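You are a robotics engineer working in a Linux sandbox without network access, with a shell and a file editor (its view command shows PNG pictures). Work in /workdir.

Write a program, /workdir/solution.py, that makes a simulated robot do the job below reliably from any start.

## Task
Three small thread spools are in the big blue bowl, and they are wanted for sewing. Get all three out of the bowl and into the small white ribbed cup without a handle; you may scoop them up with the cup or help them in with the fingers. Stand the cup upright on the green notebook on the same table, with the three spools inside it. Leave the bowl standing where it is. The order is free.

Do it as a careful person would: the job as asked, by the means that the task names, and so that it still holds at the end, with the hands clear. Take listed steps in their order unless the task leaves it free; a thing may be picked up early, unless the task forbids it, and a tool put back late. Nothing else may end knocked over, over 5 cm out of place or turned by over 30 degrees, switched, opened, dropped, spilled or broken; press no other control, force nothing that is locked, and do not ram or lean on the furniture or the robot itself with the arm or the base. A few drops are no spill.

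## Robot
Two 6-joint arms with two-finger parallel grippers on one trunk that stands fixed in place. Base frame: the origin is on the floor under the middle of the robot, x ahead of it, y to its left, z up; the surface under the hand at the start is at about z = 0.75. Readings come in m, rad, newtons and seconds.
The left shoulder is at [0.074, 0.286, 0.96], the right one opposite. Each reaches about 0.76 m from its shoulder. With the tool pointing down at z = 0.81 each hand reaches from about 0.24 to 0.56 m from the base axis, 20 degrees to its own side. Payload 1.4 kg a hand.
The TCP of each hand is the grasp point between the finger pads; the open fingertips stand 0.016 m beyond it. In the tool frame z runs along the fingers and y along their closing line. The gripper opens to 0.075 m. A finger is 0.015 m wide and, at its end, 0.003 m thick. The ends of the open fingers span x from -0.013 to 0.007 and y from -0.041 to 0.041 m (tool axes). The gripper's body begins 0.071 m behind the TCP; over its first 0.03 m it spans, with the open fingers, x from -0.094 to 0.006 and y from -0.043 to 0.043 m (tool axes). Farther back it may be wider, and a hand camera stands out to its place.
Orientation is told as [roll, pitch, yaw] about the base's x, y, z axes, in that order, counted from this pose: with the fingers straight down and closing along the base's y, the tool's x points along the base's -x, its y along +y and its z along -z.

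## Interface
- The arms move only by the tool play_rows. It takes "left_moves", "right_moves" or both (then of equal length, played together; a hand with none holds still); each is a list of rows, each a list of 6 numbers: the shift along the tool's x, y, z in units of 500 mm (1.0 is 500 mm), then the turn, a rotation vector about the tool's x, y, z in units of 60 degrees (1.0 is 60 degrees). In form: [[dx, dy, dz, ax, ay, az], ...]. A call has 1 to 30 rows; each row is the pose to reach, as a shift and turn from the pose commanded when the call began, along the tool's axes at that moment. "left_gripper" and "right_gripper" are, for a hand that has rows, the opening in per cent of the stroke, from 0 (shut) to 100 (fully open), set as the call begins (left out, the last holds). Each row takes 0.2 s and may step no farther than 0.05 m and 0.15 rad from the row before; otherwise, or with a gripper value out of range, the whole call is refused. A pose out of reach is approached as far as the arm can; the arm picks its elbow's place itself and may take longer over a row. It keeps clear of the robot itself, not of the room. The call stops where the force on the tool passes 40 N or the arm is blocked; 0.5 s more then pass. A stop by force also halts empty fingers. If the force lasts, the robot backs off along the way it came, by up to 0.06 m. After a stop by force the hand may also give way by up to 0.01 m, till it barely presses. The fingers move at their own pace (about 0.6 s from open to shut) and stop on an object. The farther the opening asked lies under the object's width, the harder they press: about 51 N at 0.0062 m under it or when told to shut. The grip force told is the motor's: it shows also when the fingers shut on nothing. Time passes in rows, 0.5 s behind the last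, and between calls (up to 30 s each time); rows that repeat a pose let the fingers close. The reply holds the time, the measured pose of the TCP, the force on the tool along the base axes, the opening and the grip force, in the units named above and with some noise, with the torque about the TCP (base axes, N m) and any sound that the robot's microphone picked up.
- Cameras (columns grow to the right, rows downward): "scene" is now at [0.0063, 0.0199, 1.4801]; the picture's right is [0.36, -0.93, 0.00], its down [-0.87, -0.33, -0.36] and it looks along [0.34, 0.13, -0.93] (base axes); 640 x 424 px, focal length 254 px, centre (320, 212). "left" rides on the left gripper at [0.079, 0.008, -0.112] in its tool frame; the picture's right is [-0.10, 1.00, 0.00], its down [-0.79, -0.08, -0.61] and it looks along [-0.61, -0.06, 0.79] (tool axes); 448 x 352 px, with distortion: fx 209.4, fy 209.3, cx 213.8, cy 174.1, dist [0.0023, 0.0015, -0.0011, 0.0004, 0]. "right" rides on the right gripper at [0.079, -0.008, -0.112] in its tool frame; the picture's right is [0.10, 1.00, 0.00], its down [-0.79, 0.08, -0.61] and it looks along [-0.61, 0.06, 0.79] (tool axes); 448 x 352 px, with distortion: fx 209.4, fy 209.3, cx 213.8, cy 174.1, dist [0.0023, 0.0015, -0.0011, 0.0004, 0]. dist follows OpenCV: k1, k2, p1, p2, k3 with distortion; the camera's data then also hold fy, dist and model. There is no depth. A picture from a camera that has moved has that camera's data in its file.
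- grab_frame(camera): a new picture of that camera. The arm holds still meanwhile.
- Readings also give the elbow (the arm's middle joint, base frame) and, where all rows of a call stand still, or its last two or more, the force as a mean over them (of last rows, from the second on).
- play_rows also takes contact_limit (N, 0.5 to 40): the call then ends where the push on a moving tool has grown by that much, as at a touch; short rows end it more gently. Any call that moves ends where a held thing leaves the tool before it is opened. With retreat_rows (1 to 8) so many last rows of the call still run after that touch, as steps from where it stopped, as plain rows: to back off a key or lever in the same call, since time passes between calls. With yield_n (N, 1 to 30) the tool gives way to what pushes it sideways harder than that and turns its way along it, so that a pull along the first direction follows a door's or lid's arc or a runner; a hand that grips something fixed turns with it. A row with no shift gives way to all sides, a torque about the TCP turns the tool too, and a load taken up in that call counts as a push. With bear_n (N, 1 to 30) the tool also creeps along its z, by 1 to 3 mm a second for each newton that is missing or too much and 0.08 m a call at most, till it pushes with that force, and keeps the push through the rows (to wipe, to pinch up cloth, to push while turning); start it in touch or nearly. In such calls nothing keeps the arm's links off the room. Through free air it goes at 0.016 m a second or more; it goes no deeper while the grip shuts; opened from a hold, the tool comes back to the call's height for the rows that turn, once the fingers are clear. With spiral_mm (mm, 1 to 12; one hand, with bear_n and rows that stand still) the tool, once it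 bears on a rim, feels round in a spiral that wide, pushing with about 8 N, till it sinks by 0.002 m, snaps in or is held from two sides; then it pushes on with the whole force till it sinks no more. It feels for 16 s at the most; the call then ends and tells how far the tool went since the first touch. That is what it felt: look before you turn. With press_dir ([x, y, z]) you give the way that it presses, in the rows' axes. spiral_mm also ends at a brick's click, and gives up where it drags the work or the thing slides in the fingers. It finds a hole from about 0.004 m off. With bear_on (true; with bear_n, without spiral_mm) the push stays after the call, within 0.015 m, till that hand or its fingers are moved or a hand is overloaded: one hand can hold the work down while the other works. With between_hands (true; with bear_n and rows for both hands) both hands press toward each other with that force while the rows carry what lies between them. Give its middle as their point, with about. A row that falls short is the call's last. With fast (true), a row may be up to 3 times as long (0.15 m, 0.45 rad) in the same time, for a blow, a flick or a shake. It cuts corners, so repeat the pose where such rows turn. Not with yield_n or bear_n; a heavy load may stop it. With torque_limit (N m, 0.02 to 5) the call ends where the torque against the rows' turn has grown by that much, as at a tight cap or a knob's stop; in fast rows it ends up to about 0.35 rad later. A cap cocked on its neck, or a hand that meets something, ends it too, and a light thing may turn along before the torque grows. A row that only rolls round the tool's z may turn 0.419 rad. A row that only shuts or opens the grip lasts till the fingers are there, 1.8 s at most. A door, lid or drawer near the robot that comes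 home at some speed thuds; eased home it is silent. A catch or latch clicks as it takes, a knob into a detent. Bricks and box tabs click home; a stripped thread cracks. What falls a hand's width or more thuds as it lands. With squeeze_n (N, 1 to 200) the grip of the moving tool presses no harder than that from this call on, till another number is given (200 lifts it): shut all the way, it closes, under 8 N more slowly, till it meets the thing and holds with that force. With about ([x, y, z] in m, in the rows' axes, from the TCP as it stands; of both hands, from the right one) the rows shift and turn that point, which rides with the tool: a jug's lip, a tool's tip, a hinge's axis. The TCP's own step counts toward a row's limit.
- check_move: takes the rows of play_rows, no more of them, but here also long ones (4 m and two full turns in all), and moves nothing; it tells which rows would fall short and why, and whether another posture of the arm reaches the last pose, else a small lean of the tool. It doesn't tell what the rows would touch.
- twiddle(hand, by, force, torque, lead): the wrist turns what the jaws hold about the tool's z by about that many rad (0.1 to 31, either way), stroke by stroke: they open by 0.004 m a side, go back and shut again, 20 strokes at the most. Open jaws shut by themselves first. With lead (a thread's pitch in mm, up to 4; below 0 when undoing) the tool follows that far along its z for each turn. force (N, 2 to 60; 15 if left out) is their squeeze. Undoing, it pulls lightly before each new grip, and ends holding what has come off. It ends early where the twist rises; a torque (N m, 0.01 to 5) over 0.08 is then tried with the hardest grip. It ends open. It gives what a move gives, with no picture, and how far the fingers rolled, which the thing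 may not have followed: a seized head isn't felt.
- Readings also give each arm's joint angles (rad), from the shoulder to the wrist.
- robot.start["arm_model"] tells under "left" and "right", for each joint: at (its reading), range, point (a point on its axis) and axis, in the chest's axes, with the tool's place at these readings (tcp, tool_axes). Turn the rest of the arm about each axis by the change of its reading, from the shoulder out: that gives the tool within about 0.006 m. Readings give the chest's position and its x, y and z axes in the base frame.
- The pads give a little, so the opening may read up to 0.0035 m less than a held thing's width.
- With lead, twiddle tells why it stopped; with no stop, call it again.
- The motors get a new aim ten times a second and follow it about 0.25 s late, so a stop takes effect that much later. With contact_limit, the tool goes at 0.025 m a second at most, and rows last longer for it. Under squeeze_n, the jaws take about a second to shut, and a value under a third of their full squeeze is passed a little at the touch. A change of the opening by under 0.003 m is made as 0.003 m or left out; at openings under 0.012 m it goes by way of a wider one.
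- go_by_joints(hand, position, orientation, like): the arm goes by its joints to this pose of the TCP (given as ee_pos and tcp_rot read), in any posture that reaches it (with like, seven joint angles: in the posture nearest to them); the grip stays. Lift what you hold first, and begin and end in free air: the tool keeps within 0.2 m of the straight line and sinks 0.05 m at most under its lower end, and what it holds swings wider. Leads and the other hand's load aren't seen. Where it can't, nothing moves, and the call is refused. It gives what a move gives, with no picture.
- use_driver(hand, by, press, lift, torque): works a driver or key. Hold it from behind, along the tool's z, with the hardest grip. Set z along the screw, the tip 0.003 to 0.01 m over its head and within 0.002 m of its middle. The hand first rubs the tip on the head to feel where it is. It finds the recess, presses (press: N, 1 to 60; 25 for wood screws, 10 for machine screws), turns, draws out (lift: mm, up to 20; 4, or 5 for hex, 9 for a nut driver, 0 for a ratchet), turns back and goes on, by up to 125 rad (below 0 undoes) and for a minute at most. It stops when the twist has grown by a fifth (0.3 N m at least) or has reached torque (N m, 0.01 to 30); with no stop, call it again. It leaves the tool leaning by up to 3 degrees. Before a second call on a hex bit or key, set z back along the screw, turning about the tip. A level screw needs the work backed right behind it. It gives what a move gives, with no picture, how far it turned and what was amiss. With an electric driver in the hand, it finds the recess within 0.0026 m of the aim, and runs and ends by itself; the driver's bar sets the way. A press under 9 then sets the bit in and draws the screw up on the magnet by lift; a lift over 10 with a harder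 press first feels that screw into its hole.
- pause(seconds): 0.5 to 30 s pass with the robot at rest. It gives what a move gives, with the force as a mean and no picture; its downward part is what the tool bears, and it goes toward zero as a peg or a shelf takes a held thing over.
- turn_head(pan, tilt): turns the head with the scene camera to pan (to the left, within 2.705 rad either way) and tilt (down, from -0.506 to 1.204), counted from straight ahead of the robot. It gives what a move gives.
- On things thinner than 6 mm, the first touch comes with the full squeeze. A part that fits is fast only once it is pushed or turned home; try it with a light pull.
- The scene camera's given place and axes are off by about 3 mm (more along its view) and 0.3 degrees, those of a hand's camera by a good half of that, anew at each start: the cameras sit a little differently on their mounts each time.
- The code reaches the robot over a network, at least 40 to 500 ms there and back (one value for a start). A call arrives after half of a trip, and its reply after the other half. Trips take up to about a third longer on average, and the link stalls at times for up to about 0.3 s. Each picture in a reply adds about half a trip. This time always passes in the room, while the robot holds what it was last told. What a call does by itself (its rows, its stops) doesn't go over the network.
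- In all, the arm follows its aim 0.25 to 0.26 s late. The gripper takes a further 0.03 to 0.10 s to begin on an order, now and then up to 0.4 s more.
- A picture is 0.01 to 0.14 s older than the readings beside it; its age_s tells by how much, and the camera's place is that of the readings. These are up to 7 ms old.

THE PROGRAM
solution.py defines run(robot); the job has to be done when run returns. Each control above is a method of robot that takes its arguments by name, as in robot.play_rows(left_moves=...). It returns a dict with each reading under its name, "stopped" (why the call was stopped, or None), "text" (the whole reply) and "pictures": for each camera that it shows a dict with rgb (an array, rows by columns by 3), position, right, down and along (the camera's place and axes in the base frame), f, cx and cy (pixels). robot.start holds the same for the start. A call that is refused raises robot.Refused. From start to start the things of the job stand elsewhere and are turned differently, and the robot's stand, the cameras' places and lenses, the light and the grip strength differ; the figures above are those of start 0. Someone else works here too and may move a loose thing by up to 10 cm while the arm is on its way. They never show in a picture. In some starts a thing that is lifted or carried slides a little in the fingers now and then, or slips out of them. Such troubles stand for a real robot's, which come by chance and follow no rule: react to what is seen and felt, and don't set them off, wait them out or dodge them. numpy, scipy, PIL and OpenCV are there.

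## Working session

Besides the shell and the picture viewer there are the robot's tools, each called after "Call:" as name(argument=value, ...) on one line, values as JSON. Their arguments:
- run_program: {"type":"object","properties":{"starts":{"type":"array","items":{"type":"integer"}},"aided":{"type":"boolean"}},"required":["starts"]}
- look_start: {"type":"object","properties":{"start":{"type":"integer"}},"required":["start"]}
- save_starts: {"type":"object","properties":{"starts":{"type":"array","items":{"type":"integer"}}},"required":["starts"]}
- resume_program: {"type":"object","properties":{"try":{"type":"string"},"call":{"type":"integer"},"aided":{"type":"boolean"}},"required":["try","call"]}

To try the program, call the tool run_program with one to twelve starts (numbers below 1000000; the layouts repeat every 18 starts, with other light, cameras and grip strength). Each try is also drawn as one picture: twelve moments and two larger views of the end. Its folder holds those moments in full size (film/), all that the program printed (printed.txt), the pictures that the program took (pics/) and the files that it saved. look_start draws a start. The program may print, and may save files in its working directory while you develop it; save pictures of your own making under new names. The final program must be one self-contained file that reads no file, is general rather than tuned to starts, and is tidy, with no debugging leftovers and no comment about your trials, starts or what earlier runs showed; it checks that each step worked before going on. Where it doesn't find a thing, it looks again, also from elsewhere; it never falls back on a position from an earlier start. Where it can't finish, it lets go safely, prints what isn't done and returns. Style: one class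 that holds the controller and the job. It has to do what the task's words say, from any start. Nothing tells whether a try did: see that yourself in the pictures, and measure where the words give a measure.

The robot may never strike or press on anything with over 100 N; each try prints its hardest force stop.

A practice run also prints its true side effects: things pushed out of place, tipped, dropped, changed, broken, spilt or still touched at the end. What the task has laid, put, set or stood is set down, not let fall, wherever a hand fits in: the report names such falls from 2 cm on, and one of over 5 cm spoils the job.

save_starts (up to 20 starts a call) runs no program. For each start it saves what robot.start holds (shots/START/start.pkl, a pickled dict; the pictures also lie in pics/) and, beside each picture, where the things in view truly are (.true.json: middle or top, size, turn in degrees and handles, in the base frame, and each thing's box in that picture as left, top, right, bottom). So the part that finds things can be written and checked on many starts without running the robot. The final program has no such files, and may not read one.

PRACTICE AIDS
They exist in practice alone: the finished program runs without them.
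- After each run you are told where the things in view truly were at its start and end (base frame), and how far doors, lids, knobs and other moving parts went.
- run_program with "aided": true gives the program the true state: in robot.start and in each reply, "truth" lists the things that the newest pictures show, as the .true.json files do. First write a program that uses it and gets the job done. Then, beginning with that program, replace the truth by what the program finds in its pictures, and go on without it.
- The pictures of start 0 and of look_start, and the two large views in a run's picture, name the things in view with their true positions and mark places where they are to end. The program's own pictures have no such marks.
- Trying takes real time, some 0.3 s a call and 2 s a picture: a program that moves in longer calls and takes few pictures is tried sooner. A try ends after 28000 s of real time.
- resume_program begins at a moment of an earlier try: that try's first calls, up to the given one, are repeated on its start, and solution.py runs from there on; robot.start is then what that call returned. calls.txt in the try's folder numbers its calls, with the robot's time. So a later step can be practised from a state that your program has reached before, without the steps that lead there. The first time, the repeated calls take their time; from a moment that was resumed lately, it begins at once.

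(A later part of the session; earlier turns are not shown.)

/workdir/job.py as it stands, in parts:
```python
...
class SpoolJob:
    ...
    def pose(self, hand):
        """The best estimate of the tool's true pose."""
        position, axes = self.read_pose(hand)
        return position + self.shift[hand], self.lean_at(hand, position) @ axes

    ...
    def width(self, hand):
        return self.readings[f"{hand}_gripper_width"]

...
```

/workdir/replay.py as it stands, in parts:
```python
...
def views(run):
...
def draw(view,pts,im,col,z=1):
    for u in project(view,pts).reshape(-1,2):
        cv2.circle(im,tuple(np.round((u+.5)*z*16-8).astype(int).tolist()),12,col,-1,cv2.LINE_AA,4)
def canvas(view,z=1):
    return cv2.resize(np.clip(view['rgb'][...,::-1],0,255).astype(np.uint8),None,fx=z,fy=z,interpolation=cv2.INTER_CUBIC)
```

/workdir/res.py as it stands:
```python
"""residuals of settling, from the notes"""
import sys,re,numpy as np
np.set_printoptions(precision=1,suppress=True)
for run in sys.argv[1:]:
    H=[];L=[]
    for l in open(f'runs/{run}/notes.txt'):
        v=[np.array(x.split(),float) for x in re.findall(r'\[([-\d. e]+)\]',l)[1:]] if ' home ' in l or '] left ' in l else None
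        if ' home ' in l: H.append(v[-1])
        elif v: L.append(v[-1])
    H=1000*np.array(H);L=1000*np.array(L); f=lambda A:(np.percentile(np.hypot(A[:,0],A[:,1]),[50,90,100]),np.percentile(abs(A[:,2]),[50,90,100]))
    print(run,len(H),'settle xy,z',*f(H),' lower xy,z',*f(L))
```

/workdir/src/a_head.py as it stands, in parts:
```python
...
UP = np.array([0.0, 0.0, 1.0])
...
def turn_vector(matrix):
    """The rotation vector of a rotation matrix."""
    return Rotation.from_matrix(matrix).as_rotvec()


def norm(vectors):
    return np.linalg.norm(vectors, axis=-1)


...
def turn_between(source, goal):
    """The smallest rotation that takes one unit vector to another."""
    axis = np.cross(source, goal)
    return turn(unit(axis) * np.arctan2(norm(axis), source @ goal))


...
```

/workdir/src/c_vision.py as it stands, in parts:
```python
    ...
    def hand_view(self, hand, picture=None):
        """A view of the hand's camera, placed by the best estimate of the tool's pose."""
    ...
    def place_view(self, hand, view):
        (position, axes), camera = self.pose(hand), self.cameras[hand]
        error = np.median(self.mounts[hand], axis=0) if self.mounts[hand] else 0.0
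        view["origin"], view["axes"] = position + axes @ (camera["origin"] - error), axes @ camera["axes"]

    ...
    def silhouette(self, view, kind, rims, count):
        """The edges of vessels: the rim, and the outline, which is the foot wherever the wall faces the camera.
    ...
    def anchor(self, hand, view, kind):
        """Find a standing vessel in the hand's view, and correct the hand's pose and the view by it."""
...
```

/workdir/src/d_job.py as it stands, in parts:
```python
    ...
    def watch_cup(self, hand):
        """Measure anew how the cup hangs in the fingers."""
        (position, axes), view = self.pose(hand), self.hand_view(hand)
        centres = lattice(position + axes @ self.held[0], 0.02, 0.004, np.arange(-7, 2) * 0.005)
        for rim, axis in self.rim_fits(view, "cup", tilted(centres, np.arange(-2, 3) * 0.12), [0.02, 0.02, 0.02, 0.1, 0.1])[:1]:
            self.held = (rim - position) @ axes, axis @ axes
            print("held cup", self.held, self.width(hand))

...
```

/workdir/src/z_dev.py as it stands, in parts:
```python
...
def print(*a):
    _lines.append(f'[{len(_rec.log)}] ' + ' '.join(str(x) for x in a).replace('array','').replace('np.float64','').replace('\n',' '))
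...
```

Call:
run_program(starts=[0,1,5,7,8,9,10,11], aided=true)

```text
start 0: the program ran to its end; ended at 205 s after 178 calls; force stops 0; side effects: none; picture: runs/009_start0/film.png
truly, at the start (base frame, m): thread spool middle [0.52, -0.08, 0.775], turned 90.0 degrees; sorting dish middle [0.417, -0.238, 0.773], turned 96.0 degrees; thread spool middle [0.52, -0.02, 0.775], turned 90.0 degrees; thread spool middle [0.47, -0.05, 0.775], turned 90.0 degrees; notebook middle [0.427, 0.272, 0.756], turned 79.0 degrees; washing bowl middle [0.5, -0.05, 0.781], turned 90.0 degrees; rubber roller middle [0.634, 0.084, 0.762], turned 98.0 degrees; roller drum middle [0.625, 0.15, 0.766], turned to 0.6 degrees (shut 0.0, open 360.0); felt pen cap middle [0.681, -0.315, 0.888], turned -141.0 degrees; felt pen cap middle [0.681, -0.334, 0.894], turned -91.0 degrees
truly, at the end (base frame, m): thread spool middle [0.408, 0.277, 0.792], turned 134.0 degrees; sorting dish middle [0.428, 0.283, 0.786], turned 172.0 degrees; thread spool middle [0.447, 0.278, 0.792], turned -139.0 degrees; thread spool middle [0.429, 0.303, 0.792], turned 146.0 degrees; notebook middle [0.427, 0.272, 0.756], turned 79.0 degrees
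truly, parts that move: roller drum turns from 0 (shut) to 360 (open) degrees: 0.6 at the start, 0.6 to 0.6 on the way, 0.6 at the end
[178] Done: the cup stands on the notebook with all three spools in it. 0

start 1: the program ran to its end; ended at 263 s after 207 calls; force stops 0; side effects: none; picture: runs/009_start1/film.png
truly, at the start (base frame, m): thread spool middle [0.57, -0.08, 0.775], turned 90.0 degrees; sorting dish middle [0.593, -0.321, 0.773], turned 141.0 degrees; thread spool middle [0.57, -0.02, 0.775], turned 90.0 degrees; thread spool middle [0.52, -0.05, 0.775], turned 90.0 degrees; notebook middle [0.465, 0.27, 0.756], turned -141.0 degrees; washing bowl middle [0.55, -0.05, 0.781], turned 90.0 degrees; roller drum middle [0.675, 0.15, 0.766], turned to 0.6 degrees (shut 0.0, open 360.0); rubber roller middle [0.684, 0.084, 0.762], turned 98.0 degrees; felt pen cap middle [0.732, -0.315, 0.888], turned -141.0 degrees; felt pen cap middle [0.731, -0.333, 0.894], turned -91.0 degrees; gel pen cap middle [0.742, -0.297, 0.882], turned 172.0 degrees
truly, at the end (base frame, m): thread spool middle [0.438, 0.256, 0.792], turned 115.0 degrees; sorting dish middle [0.458, 0.261, 0.786], turned -139.0 degrees; thread spool middle [0.478, 0.259, 0.792], turned -131.0 degrees; thread spool middle [0.453, 0.285, 0.792], turned 156.0 degrees; notebook middle [0.465, 0.27, 0.756], turned -141.0 degrees
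truly, parts that move: roller drum turns from 0 (shut) to 360 (open) degrees: 0.6 at the start, 0.6 to 0.6 on the way, 0.6 at the end
[207] Done: the cup stands on the notebook with all three spools in it. 1

start 5: the program ran to its end; ended at 253 s after 177 calls; force stops 0; side effects: none; picture: runs/009_start5/film.png
truly, at the start (base frame, m): thread spool middle [0.52, -0.08, 0.775], turned 90.0 degrees; sorting dish middle [0.438, -0.339, 0.773], turned 133.0 degrees; thread spool middle [0.52, -0.02, 0.775], turned 90.0 degrees; thread spool middle [0.47, -0.05, 0.775], turned 90.0 degrees; notebook middle [0.424, 0.325, 0.756], turned 35.0 degrees; washing bowl middle [0.5, -0.05, 0.781], turned 90.0 degrees; roller drum middle [0.625, 0.15, 0.766], turned to 0.6 degrees (shut 0.0, open 360.0); felt pen cap middle [0.681, -0.315, 0.888], turned -141.0 degrees; felt pen cap middle [0.681, -0.334, 0.894], turned -91.0 degrees; rubber roller middle [0.634, 0.084, 0.762], turned 98.0 degrees; gel pen cap middle [0.692, -0.297, 0.882], turned 172.0 degrees; felt pen cap middle [0.692, -0.351, 0.886], turned -41.0 degrees; ballpoint pen cap middle [0.706, -0.287, 0.876], turned 127.0 degrees; felt pen middle [0.69, -0.316, 0.827], turned -141.0 degrees; felt pen middle [0.69, -0.331, 0.83], turned -91.0 degrees; gel pen middle [0.698, -0.302, 0.824], turned 172.0 degrees
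truly, at the end (base frame, m): thread spool middle [0.406, 0.315, 0.792], turned 89.0 degrees; sorting dish middle [0.424, 0.326, 0.786], turned -125.0 degrees; thread spool middle [0.444, 0.324, 0.792], turned -133.0 degrees; thread spool middle [0.419, 0.344, 0.792], turned 158.0 degrees; notebook middle [0.424, 0.325, 0.756], turned 35.0 degrees
truly, parts that move: roller drum turns from 0 (shut) to 360 (open) degrees: 0.6 at the start, 0.6 to 0.6 on the way, 0.6 at the end; ink pad lid turns from 0 (shut) to 180 (open) degrees: 180 at the start, 180 to 180 on the way, 180 at the end
[177] Done: the cup stands on the notebook with all three spools in it. 1

start 7: the program ran to its end; ended at 225 s after 181 calls; force stops 0; side effects: none; picture: runs/009_start7/film.png
truly, at the start (base frame, m): thread spool middle [0.52, -0.13, 0.775], turned 90.0 degrees; sorting dish middle [0.417, -0.335, 0.773], turned 80.0 degrees; thread spool middle [0.52, -0.07, 0.775], turned 90.0 degrees; thread spool middle [0.47, -0.1, 0.775], turned 90.0 degrees; notebook middle [0.416, 0.143, 0.756], turned 166.0 degrees; washing bowl middle [0.5, -0.1, 0.781], turned 90.0 degrees; roller drum middle [0.625, 0.1, 0.766], turned to 0.6 degrees (shut 0.0, open 360.0); felt pen cap middle [0.681, -0.365, 0.888], turned -141.0 degrees; felt pen cap middle [0.681, -0.384, 0.894], turned -91.0 degrees; rubber roller middle [0.634, 0.034, 0.762], turned 98.0 degrees; gel pen cap middle [0.692, -0.347, 0.882], turned 172.0 degrees; felt pen cap middle [0.692, -0.401, 0.886], turned -41.0 degrees; ballpoint pen cap middle [0.706, -0.337, 0.876], turned 127.0 degrees
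truly, at the end (base frame, m): thread spool middle [0.388, 0.142, 0.792], turned 132.0 degrees; sorting dish middle [0.41, 0.144, 0.786], turned 149.0 degrees; thread spool middle [0.428, 0.135, 0.792], turned -154.0 degrees; thread spool middle [0.417, 0.167, 0.792], turned 137.0 degrees; notebook middle [0.416, 0.143, 0.756], turned 166.0 degrees
truly, parts that move: roller drum turns from 0 (shut) to 360 (open) degrees: 0.6 at the start, 0.6 to 0.6 on the way, 0.6 at the end
[181] Done: the cup stands on the notebook with all three spools in it. 0

start 8: the program ran to its end; ended at 242 s after 200 calls; force stops 0; side effects: none; picture: runs/009_start8/film.png
truly, at the start (base frame, m): thread spool middle [0.47, -0.03, 0.775], turned 90.0 degrees; sorting dish middle [0.491, -0.152, 0.773], turned -64.0 degrees; thread spool middle [0.47, 0.03, 0.775], turned 90.0 degrees; thread spool middle [0.42, 0.0, 0.775], turned 90.0 degrees; notebook middle [0.402, 0.214, 0.756], turned -167.0 degrees; washing bowl middle [0.45, 0.0, 0.781], turned 90.0 degrees; roller drum middle [0.575, 0.2, 0.766], turned to 0.6 degrees (shut 0.0, open 360.0); rubber roller middle [0.584, 0.134, 0.762], turned 98.0 degrees; felt pen cap middle [0.632, -0.265, 0.888], turned -141.0 degrees; felt pen cap middle [0.631, -0.283, 0.894], turned -91.0 degrees; gel pen cap middle [0.642, -0.247, 0.882], turned 172.0 degrees; ballpoint pen cap middle [0.656, -0.237, 0.876], turned 128.0 degrees; felt pen cap middle [0.642, -0.3, 0.886], turned -41.0 degrees; felt pen middle [0.641, -0.266, 0.827], turned -141.0 degrees; felt pen middle [0.64, -0.281, 0.83], turned -91.0 degrees; permanent marker cap middle [0.67, -0.273, 0.877], turned 90.0 degrees
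truly, at the end (base frame, m): thread spool middle [0.378, 0.209, 0.792], turned 133.0 degrees; sorting dish middle [0.398, 0.212, 0.786], turned 3.0 degrees; thread spool middle [0.415, 0.201, 0.792], turned -165.0 degrees; thread spool middle [0.403, 0.229, 0.792], turned 140.0 degrees; notebook middle [0.402, 0.214, 0.756], turned -167.0 degrees; rubber stamp middle [0.56, 0.485, 0.789], turned 105.0 degrees; plywood tag middle [0.59, 0.575, 0.751], turned 170.0 degrees
truly, parts that move: roller drum turns from 0 (shut) to 360 (open) degrees: 0.6 at the start, 0.6 to 0.6 on the way, 0.6 at the end
[200] Done: the cup stands on the notebook with all three spools in it. 1

start 9: the program ran to its end; ended at 284 s after 185 calls; force stops 0; side effects: none; picture: runs/009_start9/film.png
truly, at the start (base frame, m): thread spool middle [0.52, -0.03, 0.775], turned 90.0 degrees; sorting dish middle [0.489, -0.235, 0.773], turned 119.0 degrees; thread spool middle [0.52, 0.03, 0.775], turned 90.0 degrees; thread spool middle [0.47, 0.0, 0.775], turned 90.0 degrees; notebook middle [0.409, 0.237, 0.756], turned -175.0 degrees; washing bowl middle [0.5, 0.0, 0.781], turned 90.0 degrees; roller drum middle [0.625, 0.2, 0.766], turned to 0.6 degrees (shut 0.0, open 360.0); rubber roller middle [0.634, 0.134, 0.762], turned 98.0 degrees; felt pen cap middle [0.682, -0.265, 0.888], turned -141.0 degrees; felt pen cap middle [0.681, -0.283, 0.894], turned -91.0 degrees; gel pen cap middle [0.692, -0.247, 0.882], turned 172.0 degrees; felt pen cap middle [0.692, -0.3, 0.886], turned -41.0 degrees; ballpoint pen cap middle [0.706, -0.237, 0.876], turned 128.0 degrees
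truly, at the end (base frame, m): thread spool middle [0.413, 0.223, 0.792], turned -119.0 degrees; sorting dish middle [0.397, 0.233, 0.786], turned -170.0 degrees; thread spool middle [0.379, 0.229, 0.792], turned 62.0 degrees; thread spool middle [0.402, 0.254, 0.792], turned 158.0 degrees; notebook middle [0.409, 0.237, 0.756], turned -175.0 degrees
truly, parts that move: roller drum turns from 0 (shut) to 360 (open) degrees: 0.6 at the start, 0.6 to 0.6 on the way, 0.6 at the end
[185] Done: the cup stands on the notebook with all three spools in it. 1

start 10: the program ran to its end; ended at 239 s after 192 calls; force stops 0; side effects: none; picture: runs/009_start10/film.png
truly, at the start (base frame, m): thread spool middle [0.52, -0.13, 0.775], turned 90.0 degrees; sorting dish middle [0.385, -0.295, 0.773], turned 1.0 degrees; thread spool middle [0.52, -0.07, 0.775], turned 90.0 degrees; thread spool middle [0.47, -0.1, 0.775], turned 90.0 degrees; notebook middle [0.449, 0.211, 0.756], turned 70.0 degrees; washing bowl middle [0.5, -0.1, 0.781], turned 90.0 degrees; roller drum middle [0.625, 0.1, 0.766], turned to 0.6 degrees (shut 0.0, open 360.0); rubber roller middle [0.634, 0.034, 0.762], turned 98.0 degrees
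truly, at the end (base frame, m): thread spool middle [0.426, 0.209, 0.792], turned 137.0 degrees; sorting dish middle [0.446, 0.214, 0.786], turned 74.0 degrees; thread spool middle [0.467, 0.205, 0.792], turned -147.0 degrees; thread spool middle [0.448, 0.233, 0.792], turned 138.0 degrees; notebook middle [0.449, 0.211, 0.756], turned 70.0 degrees
truly, parts that move: roller drum turns from 0 (shut) to 360 (open) degrees: 0.6 at the start, 0.6 to 0.6 on the way, 0.6 at the end
[192] Done: the cup stands on the notebook with all three spools in it. 0

start 11: the program ran to its end; ended at 240 s after 172 calls; force stops 0; side effects: none; picture: runs/009_start11/film.png
truly, at the start (base frame, m): thread spool middle [0.52, -0.08, 0.775], turned 90.0 degrees; sorting dish middle [0.513, -0.313, 0.773], turned -123.0 degrees; thread spool middle [0.52, -0.02, 0.775], turned 90.0 degrees; thread spool middle [0.47, -0.05, 0.775], turned 90.0 degrees; notebook middle [0.417, 0.237, 0.756], turned 125.0 degrees; washing bowl middle [0.5, -0.05, 0.781], turned 90.0 degrees; felt pen cap middle [0.681, -0.315, 0.888], turned -141.0 degrees; felt pen cap middle [0.681, -0.334, 0.894], turned -91.0 degrees; gel pen cap middle [0.692, -0.297, 0.882], turned 172.0 degrees; felt pen cap middle [0.692, -0.351, 0.886], turned -41.0 degrees; ballpoint pen cap middle [0.706, -0.287, 0.876], turned 127.0 degrees; roller drum middle [0.625, 0.15, 0.766], turned to 0.6 degrees (shut 0.0, open 360.0); rubber roller middle [0.634, 0.084, 0.762], turned 98.0 degrees; felt pen middle [0.69, -0.316, 0.827], turned -141.0 degrees; felt pen middle [0.69, -0.331, 0.83], turned -91.0 degrees; permanent marker cap middle [0.72, -0.324, 0.877], turned 90.0 degrees
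truly, at the end (base frame, m): thread spool middle [0.393, 0.237, 0.792], turned 110.0 degrees; sorting dish middle [0.412, 0.238, 0.786], turned -43.0 degrees; thread spool middle [0.433, 0.247, 0.792], turned -138.0 degrees; thread spool middle [0.409, 0.259, 0.795], turned 162.0 degrees; notebook middle [0.417, 0.237, 0.756], turned 125.0 degrees
truly, parts that move: roller drum turns from 0 (shut) to 360 (open) degrees: 0.6 at the start, 0.6 to 0.6 on the way, 0.6 at the end
[172] Done: the cup stands on the notebook with all three spools in it. 0
```

```bash
cd /workdir && R="009_start0 009_start1 009_start5 009_start7 009_start8 009_start9 009_start10 009_start11"; for r in $R; do echo "-- $r"; grep -E "Setback|share|down" runs/$r/notes.txt | cut -c1-200; done; python3 res.py $R; python3 ev.py $R | cut -c1-200
```

```text
-- 009_start0
[37] down 0.0045279151233479364
[166] share 0.3768681 0.37481555
[170] down 0.0009977115416075488
-- 009_start1
[6] Setback: the cup has moved.
[40] down 0.0036072522087848835
[158] share 0.55952203 0.5653884
[162] down -0.002165600787673694
[196] share 0.4935255 0.49950835
[199] down 0.0008971134032862427
-- 009_start5
[33] down 0.004234704186071192
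[105] Setback: the spool is not seen where it was.
[165] share 0.4868826 0.48895434
[169] down 0.002219127621859718
-- 009_start7
[34] down 0.005841121046803899
[168] share 0.50655043 0.5090909
[173] down 0.0024526074858937097
-- 009_start8
[10] Setback: the cup has moved.
[45] down 0.004807574542852855
[188] share 0.5282302 0.5316953
[192] down 0.000785899650741273
-- 009_start9
[35] down 0.005204099892624381
[53] Setback: the fingers did not get round the spool.
[173] share 0.4479152 0.45253322
[177] down 0.0012974936011262983
-- 009_start10
[35] down 0.005313917462020812
[179] share 0.45323697 0.45931372
[184] down 0.002475837414043891
-- 009_start11
[33] down 0.004919755253098068
[160] share 0.42299503 0.42457002
[164] down 0.00041451772778500207
009_start0 20 settle xy,z [0.7 1.5 2.1] [0.5 1.8 2.5]  lower xy,z [0.9 1.1 1.2] [0.6 1.6 2.2]
009_start1 23 settle xy,z [0.6 1.1 1.4] [0.6 1.1 1.5]  lower xy,z [0.8 1.2 1.5] [0.4 1.8 2.1]
009_start5 20 settle xy,z [0.6 1.2 1.7] [0.5 1.4 2.6]  lower xy,z [0.9 1.2 1.4] [0.6 1.4 1.7]
009_start7 20 settle xy,z [0.8 1.4 1.5] [0.8 2.1 2.7]  lower xy,z [0.6 1.6 2.9] [0.7 1.4 2.1]
009_start8 22 settle xy,z [0.9 1.4 1.6] [0.6 1.5 1.7]  lower xy,z [0.8 1.4 1.4] [0.9 1.7 2.1]
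009_start9 21 settle xy,z [0.8 1.  2.3] [0.6 1.2 1.5]  lower xy,z [1.  1.4 2. ] [ 0.5  1.2 17.6]
009_start10 22 settle xy,z [0.8 1.3 3.7] [0.8 1.8 2.5]  lower xy,z [1.  1.4 3. ] [0.7 1.6 2.1]
009_start11 19 settle xy,z [0.6 1.4 1.7] [0.9 1.7 3.7]  lower xy,z [0.5 1.1 1.1] [0.8 1.2 1.9]
== 009_start0
90 thread spool in hand [0.008 0.003 0.021] -> [0.002 0.003 0.022] tilt 0 1 w 0.0267 0.0267 at [0.368, -0.096, 0.852] rows 14
164 sorting dish in hand [-0.003  0.034  0.012] -> [-0.003  0.039  0.011] tilt 2 3 w 0.0064 0.0064 at [0.422, 0.285, 0.806] rows 12
== 009_start1
5 sorting dish moved [ 0.593 -0.321  0.773] [-0.01   0.046  0.   ] tcp [ 0.593 -0.313  0.868]
7 sorting dish moved [ 0.583 -0.275  0.773] [-0.005  0.022  0.   ] tcp [ 0.216 -0.519  0.989]
90 thread spool in hand [0.008 0.005 0.016] -> [0.01  0.003 0.021] tilt 0 3 w 0.0267 0.0267 at [0.415, -0.076, 0.848] rows 16
152 sorting dish in hand [0.006 0.054 0.018] -> [0.003 0.049 0.017] tilt 2 1 w 0.0057 0.0057 at [0.4, 0.064, 0.847] rows 12
156 sorting dish in hand [0.002 0.048 0.016] -> [0.002 0.043 0.015] tilt 1 1 w 0.0057 0.0057 at [0.439, 0.253, 0.853] rows 7
163 sorting dish moved [0.438 0.256 0.828] [ 0.     0.    -0.042] tcp [0.441 0.214 0.846]
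== 009_start5
== 009_start7
94 thread spool in hand [0.002 0.004 0.021] -> [-0.    -0.005  0.024] tilt 0 0 w 0.0265 0.0265 at [0.387, -0.036, 0.85] rows 16
== 009_start8
9 sorting dish moved [ 0.491 -0.152  0.773] [-0.083 -0.027  0.   ] tcp [ 0.494 -0.153  0.862]
== 009_start9
131 thread spool in hand [ 0.012 -0.002  0.022] -> [ 0.007 -0.001  0.024] tilt 0 1 w 0.027 0.027 at [0.348, -0.022, 0.853] rows 12
== 009_start10
25 sorting dish in hand [-0.001 -0.041  0.01 ] -> [-0.001 -0.046  0.01 ] tilt 1 1 w 0.0062 0.0062 at [0.355, -0.177, 0.791] rows 9
93 thread spool in hand [ 0.009 -0.005  0.024] -> [0.013 0.001 0.021] tilt 0 1 w 0.0266 0.0266 at [0.395, -0.047, 0.853] rows 16
== 009_start11
90 thread spool in hand [ 0.015 -0.005  0.028] -> [0.013 0.003 0.023] tilt 0 1 w 0.0269 0.0269 at [0.372, -0.109, 0.856] rows 14
122 thread spool in hand [ 0.006 -0.006  0.028] -> [ 0.    -0.009  0.028] tilt 0 0 w 0.0267 0.0267 at [0.348, -0.082, 0.853] rows 7
156 sorting dish in hand [-0.001  0.036  0.015] -> [0.004 0.037 0.026] tilt 2 3 w 0.0065 0.0059 at [0.364, 0.074, 0.791] rows 8
156 spool tilts [21, 38]
158 spool tilts [19, 37]
162 spool tilts [19, 36]
163 spool tilts [19, 37]
164 spool tilts [18, 36]
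165 spool tilts [15]
```

```bash
cd /workdir && sed -n '/\[13[0-9]\] inspect cup/,$p' runs/009_start1/notes.txt | grep -v -E "inspect|survey" | cut -c1-220 | head -40; cat pics.py show.py; cat runs/009_start1/printed.txt | tail -5
```

```text
[139] pinch [-0.0268 -0.0302 -0.0099] gap 0.003254722090118635 2.0528611871760947
[142] home 0.04 [ 0.0006 -0.0028 -0.013 ] [ 0.014   0.0121 -0.0075] [-0.0002  0.0005 -0.0002]
[144] home 0.04 [ 0.0003 -0.0003 -0.0002] [ 0.0135  0.0129 -0.0075] [-0.0002  0.0004 -0.0009]
[147] left -0.0006564249005259759 [ 0.0004 -0.0003  0.0007]
[151] held cup (([0.0027, 0.0418, 0.0263]), ([-0.0865, -0.0835, -0.9928])) 0.0057
[153] held cup (([0.0026, 0.0415, 0.0265]), ([-0.0886, -0.0807, -0.9928])) 0.0057
[155] held cup (([0.0024, 0.0419, 0.0271]), ([-0.0874, -0.0943, -0.9917])) 0.0057
[157] held cup (([0.0025, 0.0419, 0.0258]), ([-0.065 ,  0.0109, -0.9978])) 0.0057
[157] notebook (([0.468, 0.27 , 0.763]), (0.68))
[158] share 0.55952203 0.5653884
[158] notebook (([0.468, 0.27 , 0.763]), (0.68))
[162] down -0.002165600787673694
[166] cup now [0.4447 0.2598 0.809 ] goal [0.468 0.27  0.763]
[172] pinch [ 0.0021 -0.0404 -0.0099] gap 0.0034816399497363797 1.5804704736215736
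[177] home 0.04 [ 0.0009 -0.0039 -0.0201] [ 0.0094  0.0082 -0.0038] [-0.0006 -0.0013  0.0002]
[181] home 0.04 [ 0.0001 -0.0012  0.0006] [ 0.0086  0.0081 -0.0042] [-0.0004 -0.0006 -0.0008]
[185] left 0.00021702523936828477 [ 0.0004 -0.0001 -0.0002]
[189] held cup (([-0.0073,  0.0419, -0.0051]), ([-0.3336, -0.0182, -0.9425])) 0.006
[191] held cup (([-0.0071,  0.042 , -0.0051]), ([-0.3261, -0.0212, -0.9451])) 0.006
[193] held cup (([-0.0074,  0.042 , -0.0048]), ([-0.3333, -0.0191, -0.9426])) 0.006
[195] held cup (([-0.0071,  0.0422, -0.005 ]), ([-0.3273, -0.0163, -0.9448])) 0.006
[195] notebook (([0.468, 0.27 , 0.763]), (0.68))
[196] share 0.4935255 0.49950835
[196] notebook (([0.468, 0.27 , 0.763]), (0.68))
[199] down 0.0008971134032862427
[203] cup now [0.4649 0.2653 0.809 ] goal [0.468 0.27  0.763]
[207] Done: the cup stands on the notebook with all three spools in it. 1
"""python pics.py RUN:a-b RUN:call ... : montage of logged pictures"""
import pickle,sys,cv2,numpy as np
ims=[]; cache={}
for arg in sys.argv[1:]:
    run,r=arg.split(':')
    if run not in cache: cache[run]=pickle.load(open(f'runs/{run}/log.pkl','rb'))[1]
    log=cache[run]
    for part in r.split(','):
      a=[int(x) for x in part.split('-')]
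      for i in range(a[0],min(a[-1],len(log))+1):
        for k,p in log[i-1][2]['pictures'].items():
            im=cv2.resize(cv2.imdecode(p['rgb'],1)[...,::-1],(400,314),interpolation=cv2.INTER_AREA); cv2.putText(im,f'{run} {i} {k}',(3,305),0,.55,(0,0,255),2); ims.append(im)
ims+= [ims[0]*0]*(-len(ims)%4)
cv2.imwrite('/tmp/m.png',np.vstack([np.hstack(ims[i:i+4]) for i in range(0,len(ims),4)]))
"""python show.py RUN:call,call ... overlay of rim fit and spools"""
import sys
from replay import *
tiles=[]
for arg in sys.argv[1:]:
    run,ns=arg.split(':'); ns=[int(n) for n in ns.split(',')]
    for i,j,h,pic,tr in views(run):
        v=j.hand_view(h,pic)
        if i in ns:
            k=min([k for k in j.rims if j.rims[k] is not None],key=lambda k:norm((j.rims[k]-j.pose(h)[0])[:2])-VESSELS[k]['radius'])
            j.setbacks=10; j.shift[h]=np.zeros(3); j.lean[h]=np.zeros(3); j.place_view(h,v)
            try: ok=j.anchor(h,v,k)
            except RuntimeError as e: ok=e
            z=4 if k=='cup' else 2; im=canvas(v,z); draw(v,j.silhouette(v,k,np.r_[j.rims[k],0,0],60)[0],im,(255,0,255),z); draw(v,j.rims[k]+ring(VESSELS[k]['radius'],60)[0],im,(0,0,255),z)
            sp=j.spools_in(v,k)
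            for c,a in sp: draw(v,j.spool_outline(v,c,a)[0],im,(0,255,0),z)
            u=np.round(project(v,j.rims[k]-.015*UP)*z).astype(int); im=cv2.copyMakeBorder(im,250,250,250,250,0); im=im[u[1]:u[1]+500,u[0]:u[0]+500].copy()
            cv2.putText(im,f'{run}:{i}',(3,20),0,.6,(0,0,0),2); tiles.append(im); print(run,i,ok,j.shift[h],np.degrees(j.lean[h]),[(c-j.rims[k],a.round(2)) for c,a in sp])
        if i>=max(ns): break
tiles+=[tiles[0]*0]*(-len(tiles)%3)
cv2.imwrite('/tmp/m.png',np.vstack([np.hstack(tiles[i:i+3]) for i in range(0,len(tiles),3)]))
[207] Done: the cup stands on the notebook with all three spools in it. 1
```

```bash
cd /workdir && python3 pics.py 009_start1:134-166; cat tl.py; python3 tl.py 009_start1 138 164 | cut -c1-220; cat replay.py
```

```text
"""timeline of a run: python tl.py RUN [from to]"""
import pickle,sys,numpy as np
np.set_printoptions(precision=4,suppress=True,linewidth=220)
start,log=pickle.load(open(f'runs/{sys.argv[1]}/log.pkl','rb'))
a,b=(int(x) for x in sys.argv[2:4]) if len(sys.argv)>2 else (0,9999)
for i,(n,kw,r) in enumerate(log,1):
    if not a<=i<=b: continue
    h='left' if 'left_moves' in kw or kw.get('camera')=='left' else 'right'
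    s=f"{i} {n[:4]} {h[0]} "
    if n=='play_rows':
        s+=f"n{len(kw[h+'_moves'])} t{r['time']:.1f} p{np.array(r[h+'_ee_pos'])} F{np.array(r[h+'_ft_force']).round(0)} w{r[h+'_gripper_width']} g{r[h+'_finger_force']:.0f} {r['stopped'] or ''}"
        for l in r['text'].split('\n'):
            if 'sound' in l.lower() or 'heard' in l.lower(): s+=' '+l
    for t in r.get('truth',[]):
        if t['name'] in ('sorting dish',) or (t['name']=='thread spool' and '-s' in sys.argv):
            s+=f" | {t['name'][0]}{np.array(t['centre'])} {t.get('tilt')}"
    print(s)
138 play l n22 t174.6 p[ 0.4013 -0.0581  0.8694] F[-4.  4. -1.] w0.075 g0  | s[ 0.404 -0.052  0.773] 0
139 grab l  | s[ 0.404 -0.052  0.773] 0
140 play l n9 t178.1 p[ 0.3705 -0.0894  0.8466] F[-2.  2. -2.] w0.0177 g0  | s[ 0.404 -0.052  0.773] 0
141 grab l  | s[ 0.404 -0.052  0.773] 0
142 play l n2 t179.5 p[ 0.3713 -0.0927  0.8338] F[ 5. -5.  0.] w0.0177 g0  | s[ 0.404 -0.052  0.773] 0
143 grab l  | s[ 0.404 -0.052  0.773] 0
144 play l n1 t180.8 p[ 0.3718 -0.0934  0.8345] F[-4.  6.  0.] w0.0177 g0  | s[ 0.404 -0.052  0.773] 0
145 play l n2 t181.8 p[ 0.3711 -0.0933  0.8224] F[-0.  1.  2.] w0.0177 g0  | s[ 0.404 -0.052  0.773] 0
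146 play l n2 t182.8 p[ 0.3712 -0.0927  0.8072] F[0. 0. 3.] w0.0177 g0  | s[ 0.404 -0.052  0.773] 0
147 play l n2 t183.8 p[ 0.3712 -0.0927  0.7929] F[-1.  1.  2.] w0.0177 g0  | s[ 0.404 -0.052  0.773] 0
148 play l n3 t185.0 p[ 0.3712 -0.0929  0.7933] F[-1.  2. -0.] w0.0057 g59  | s[ 0.402 -0.05   0.773] 0
149 play l n3 t186.2 p[ 0.3672 -0.0881  0.8134] F[-1.  2. -5.] w0.0057 g59  | s[ 0.397 -0.045  0.793] 2
150 play l n2 t187.2 p[ 0.3676 -0.0895  0.8146] F[-3.  4. -5.] w0.0057 g59  | s[ 0.398 -0.046  0.794] 2
151 grab l  | s[ 0.398 -0.046  0.794] 2
152 play l n12 t190.6 p[0.3798 0.0202 0.8656] F[ 4. -3. -2.] w0.0057 g59  | s[0.4   0.064 0.847] 1
153 grab l  | s[0.4   0.064 0.847] 1
154 play l n7 t192.9 p[0.4068 0.1173 0.8686] F[-3.  2. -3.] w0.0057 g59  | s[0.417 0.164 0.851] 1
155 grab l  | s[0.416 0.164 0.851] 1
156 play l n7 t195.3 p[0.4404 0.2101 0.8693] F[-4.  0. -2.] w0.0057 g59  | s[0.439 0.253 0.853] 1
157 grab l  | s[0.439 0.253 0.853] 1
158 grab r  | s[0.439 0.253 0.853] 1
159 play l n1 t197.2 p[0.4392 0.2121 0.8691] F[ 9. -2. -3.] w0.0057 g59  | s[0.438 0.256 0.851] 1
160 play l n1 t197.9 p[0.4395 0.2126 0.8544] F[-1. -1.  0.] w0.0057 g59  | s[0.439 0.256 0.837] 1
161 play l n1 t198.7 p[0.4394 0.213  0.8557] F[ 6. -2. -3.] w0.0057 g59  | s[0.438 0.256 0.838] 1
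162 play l n1 t199.5 p[0.4391 0.213  0.8452] F[ 1. -1.  0.] w0.0057 g59  | s[0.438 0.256 0.828] 1
163 play l n3 t200.7 p[0.4407 0.2136 0.8455] F[-2. -0. -2.] w0.0177 g0  | s[0.438 0.256 0.786] 0
164 play l n4 t202.1 p[0.4451 0.212  0.9062] F[ 1.  1. -2.] w0.0177 g0  | s[0.438 0.256 0.786] 0
"""Re-create hand views from logged runs (anchored by truth rim), for testing the vision offline."""
import pickle,sys,numpy as np,cv2,glob
import job
from job import *
np.set_printoptions(precision=4,suppress=True,linewidth=220)
def dec(p): return {**p,'rgb':cv2.imdecode(p['rgb'],1)}
class R: pass
def views(run):
    start,log=pickle.load(open(f'runs/{run}/log.pkl','rb'))
    r=R(); r.start=start; j=SpoolJob(r)
    for h in HANDS: j.hand_view(h,start['pictures'][h])
    for i,(n,kw,rep) in enumerate(log,1):
        j.readings.update(rep)
        if n=='grab_frame' and kw['camera']!='scene':
            h=kw['camera']; tr=rep.get('truth',[])
            for t in tr:
                k={'washing bowl':'bowl','sorting dish':'cup'}.get(t['name'])
                if k: j.rims[k]=np.array(t['centre'])+VESSELS[k]['height']/2*UP
            yield i,j,h,dec(rep['pictures'][h]),tr
def draw(view,pts,im,col,z=1):
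    for u in project(view,pts).reshape(-1,2):
        cv2.circle(im,tuple(np.round((u+.5)*z*16-8).astype(int).tolist()),12,col,-1,cv2.LINE_AA,4)
def canvas(view,z=1):
    return cv2.resize(np.clip(view['rgb'][...,::-1],0,255).astype(np.uint8),None,fx=z,fy=z,interpolation=cv2.INTER_CUBIC)
```

View /tmp/m.png

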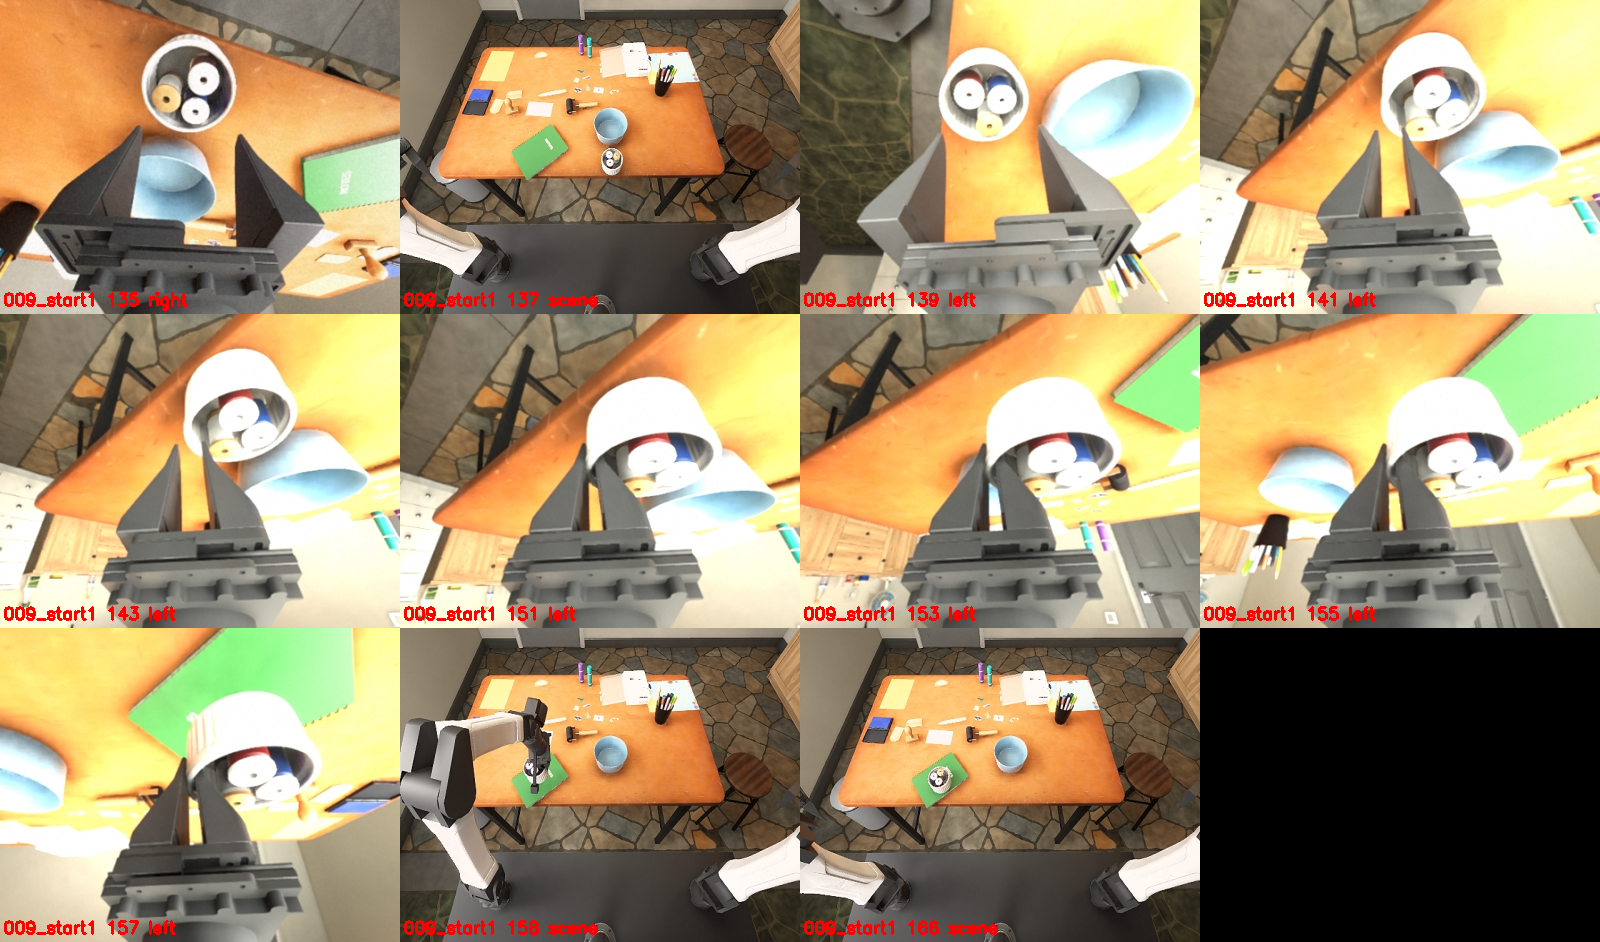

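```bash
cd /workdir && cat > t_held.py <<'EOF'
"""held cup fits in all logged runs"""
import sys
from replay import *
tiles=[]
for run in sys.argv[1:]:
    prev=None; ref=None
    for i,j,h,pic,tr in views(run):
        T=[t for t in tr if t['name']=='sorting dish']
        held=j.readings[h+'_finger_force']>10 and j.width(h)<0.014
        v=j.hand_view(h,pic)
        if not held:
            if T and j.width(h)<0.02:
                j.shift[h]=np.zeros(3); j.lean[h]=np.zeros(3); j.place_view(h,v); j.setbacks=10
                try: j.anchor(h,v,'cup')
                except RuntimeError as e: print(e)
                last=j.rims['cup'].copy()
            prev=None; continue
        if prev is None:
            start,log=pickle.load(open(f'runs/{run}/log.pkl','rb'))
            k=max(k for k in range(i) if log[k][1].get(h+'_gripper')==0); keep=dict(j.readings); j.readings.update(log[k][2])
            p,A=j.pose(h); j.readings.update(keep); j.held=((last-p)@A,UP@A); prev=1
        p,A=j.pose(h); old=j.held; true=(np.array(T[0]['centre'])-p)
        job.print=lambda *a:None
        class Rb:
            def grab_frame(s,camera): return {'pictures':{camera:pic}}
        j.robot=Rb(); j.watch_cup(h)
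        c,a=p+A@j.held[0],A@j.held[1]
        print(run,i,h,'err z %.1f'%(1000*(c-.023*a-T[0]['centre'])[2]),'tilt %.0f/%d'%(np.degrees(np.arccos(a[2])),T[0]['tilt']),'moved %.1f'%(1000*norm(j.held[0]-old[0])),'sup',np.round(j.support,2))
        im=canvas(v); draw(v,j.silhouette(v,'cup',np.r_[c,turn_vector(turn_between(UP,a))[:2]],60)[0],im,(255,0,255)); im=im[40:260,90:360].copy(); cv2.putText(im,f'{run[4:]} {i}',(3,14),0,.5,(0,0,0),2); tiles.append(im)
tiles=tiles[::max(1,len(tiles)//24)][:24]; tiles+=[tiles[0]*0]*(-len(tiles)%6)
cv2.imwrite('/tmp/m.png',np.vstack([np.hstack(tiles[i:i+6]) for i in range(0,len(tiles),6)]))
EOF
python3 t_held.py 009_start1 006_start2 009_start11
```

```text
009_start1 30 right err z 1.4 tilt 1/1 moved 1.6 sup 0.74
009_start1 32 right err z 0.2 tilt 1/1 moved 0.1 sup 0.75
009_start1 34 right err z 0.5 tilt 1/1 moved 0.0 sup 0.68
009_start1 36 right err z 0.6 tilt 1/1 moved 0.1 sup 0.72
009_start1 151 left err z -34.5 tilt 15/2 moved 35.7 sup 0.44
009_start1 153 left err z -36.7 tilt 15/1 moved 0.1 sup 0.42
009_start1 155 left err z -38.1 tilt 16/1 moved 1.0 sup 0.42
009_start1 157 left err z -38.0 tilt 16/1 moved 1.5 sup 0.4
009_start1 189 left err z -1.5 tilt 1/1 moved 3.6 sup 0.62
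009_start1 191 left err z -2.2 tilt 1/1 moved 0.2 sup 0.6
009_start1 193 left err z -2.9 tilt 1/1 moved 0.4 sup 0.62
009_start1 195 left err z -2.8 tilt 1/1 moved 0.4 sup 0.65
006_start2 33 right err z 1.8 tilt 1/1 moved 4.6 sup 0.55
006_start2 35 right err z 1.8 tilt 2/2 moved 28.0 sup 0.88
006_start2 37 right err z 2.9 tilt 16/15 moved 9.4 sup 0.89
006_start2 39 right err z 3.7 tilt 16/15 moved 0.8 sup 0.88
006_start2 206 left err z -23.5 tilt 30/1 moved 26.4 sup 0.42
006_start2 208 left err z -23.4 tilt 31/0 moved 0.0 sup 0.37
006_start2 238 left err z 1.6 tilt 0/1 moved 2.2 sup 0.58
006_start2 240 left err z 0.1 tilt 1/2 moved 0.8 sup 0.67
006_start2 242 left err z -1.1 tilt 1/1 moved 0.3 sup 0.43
006_start2 244 left err z -0.7 tilt 1/1 moved 0.3 sup 0.45
009_start11 22 right err z 1.3 tilt 1/1 moved 2.0 sup 0.7
009_start11 24 right err z 0.9 tilt 1/1 moved 0.2 sup 0.74
009_start11 26 right err z 2.4 tilt 1/1 moved 0.8 sup 0.64
009_start11 28 right err z 1.3 tilt 0/1 moved 0.5 sup 0.68
009_start11 153 left err z 1.3 tilt 2/2 moved 1.1 sup 0.72
009_start11 155 left err z -0.2 tilt 2/2 moved 0.3 sup 0.65
009_start11 157 left err z -2.3 tilt 2/3 moved 14.1 sup 0.64
009_start11 159 left err z -4.2 tilt 2/3 moved 0.4 sup 0.62
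```

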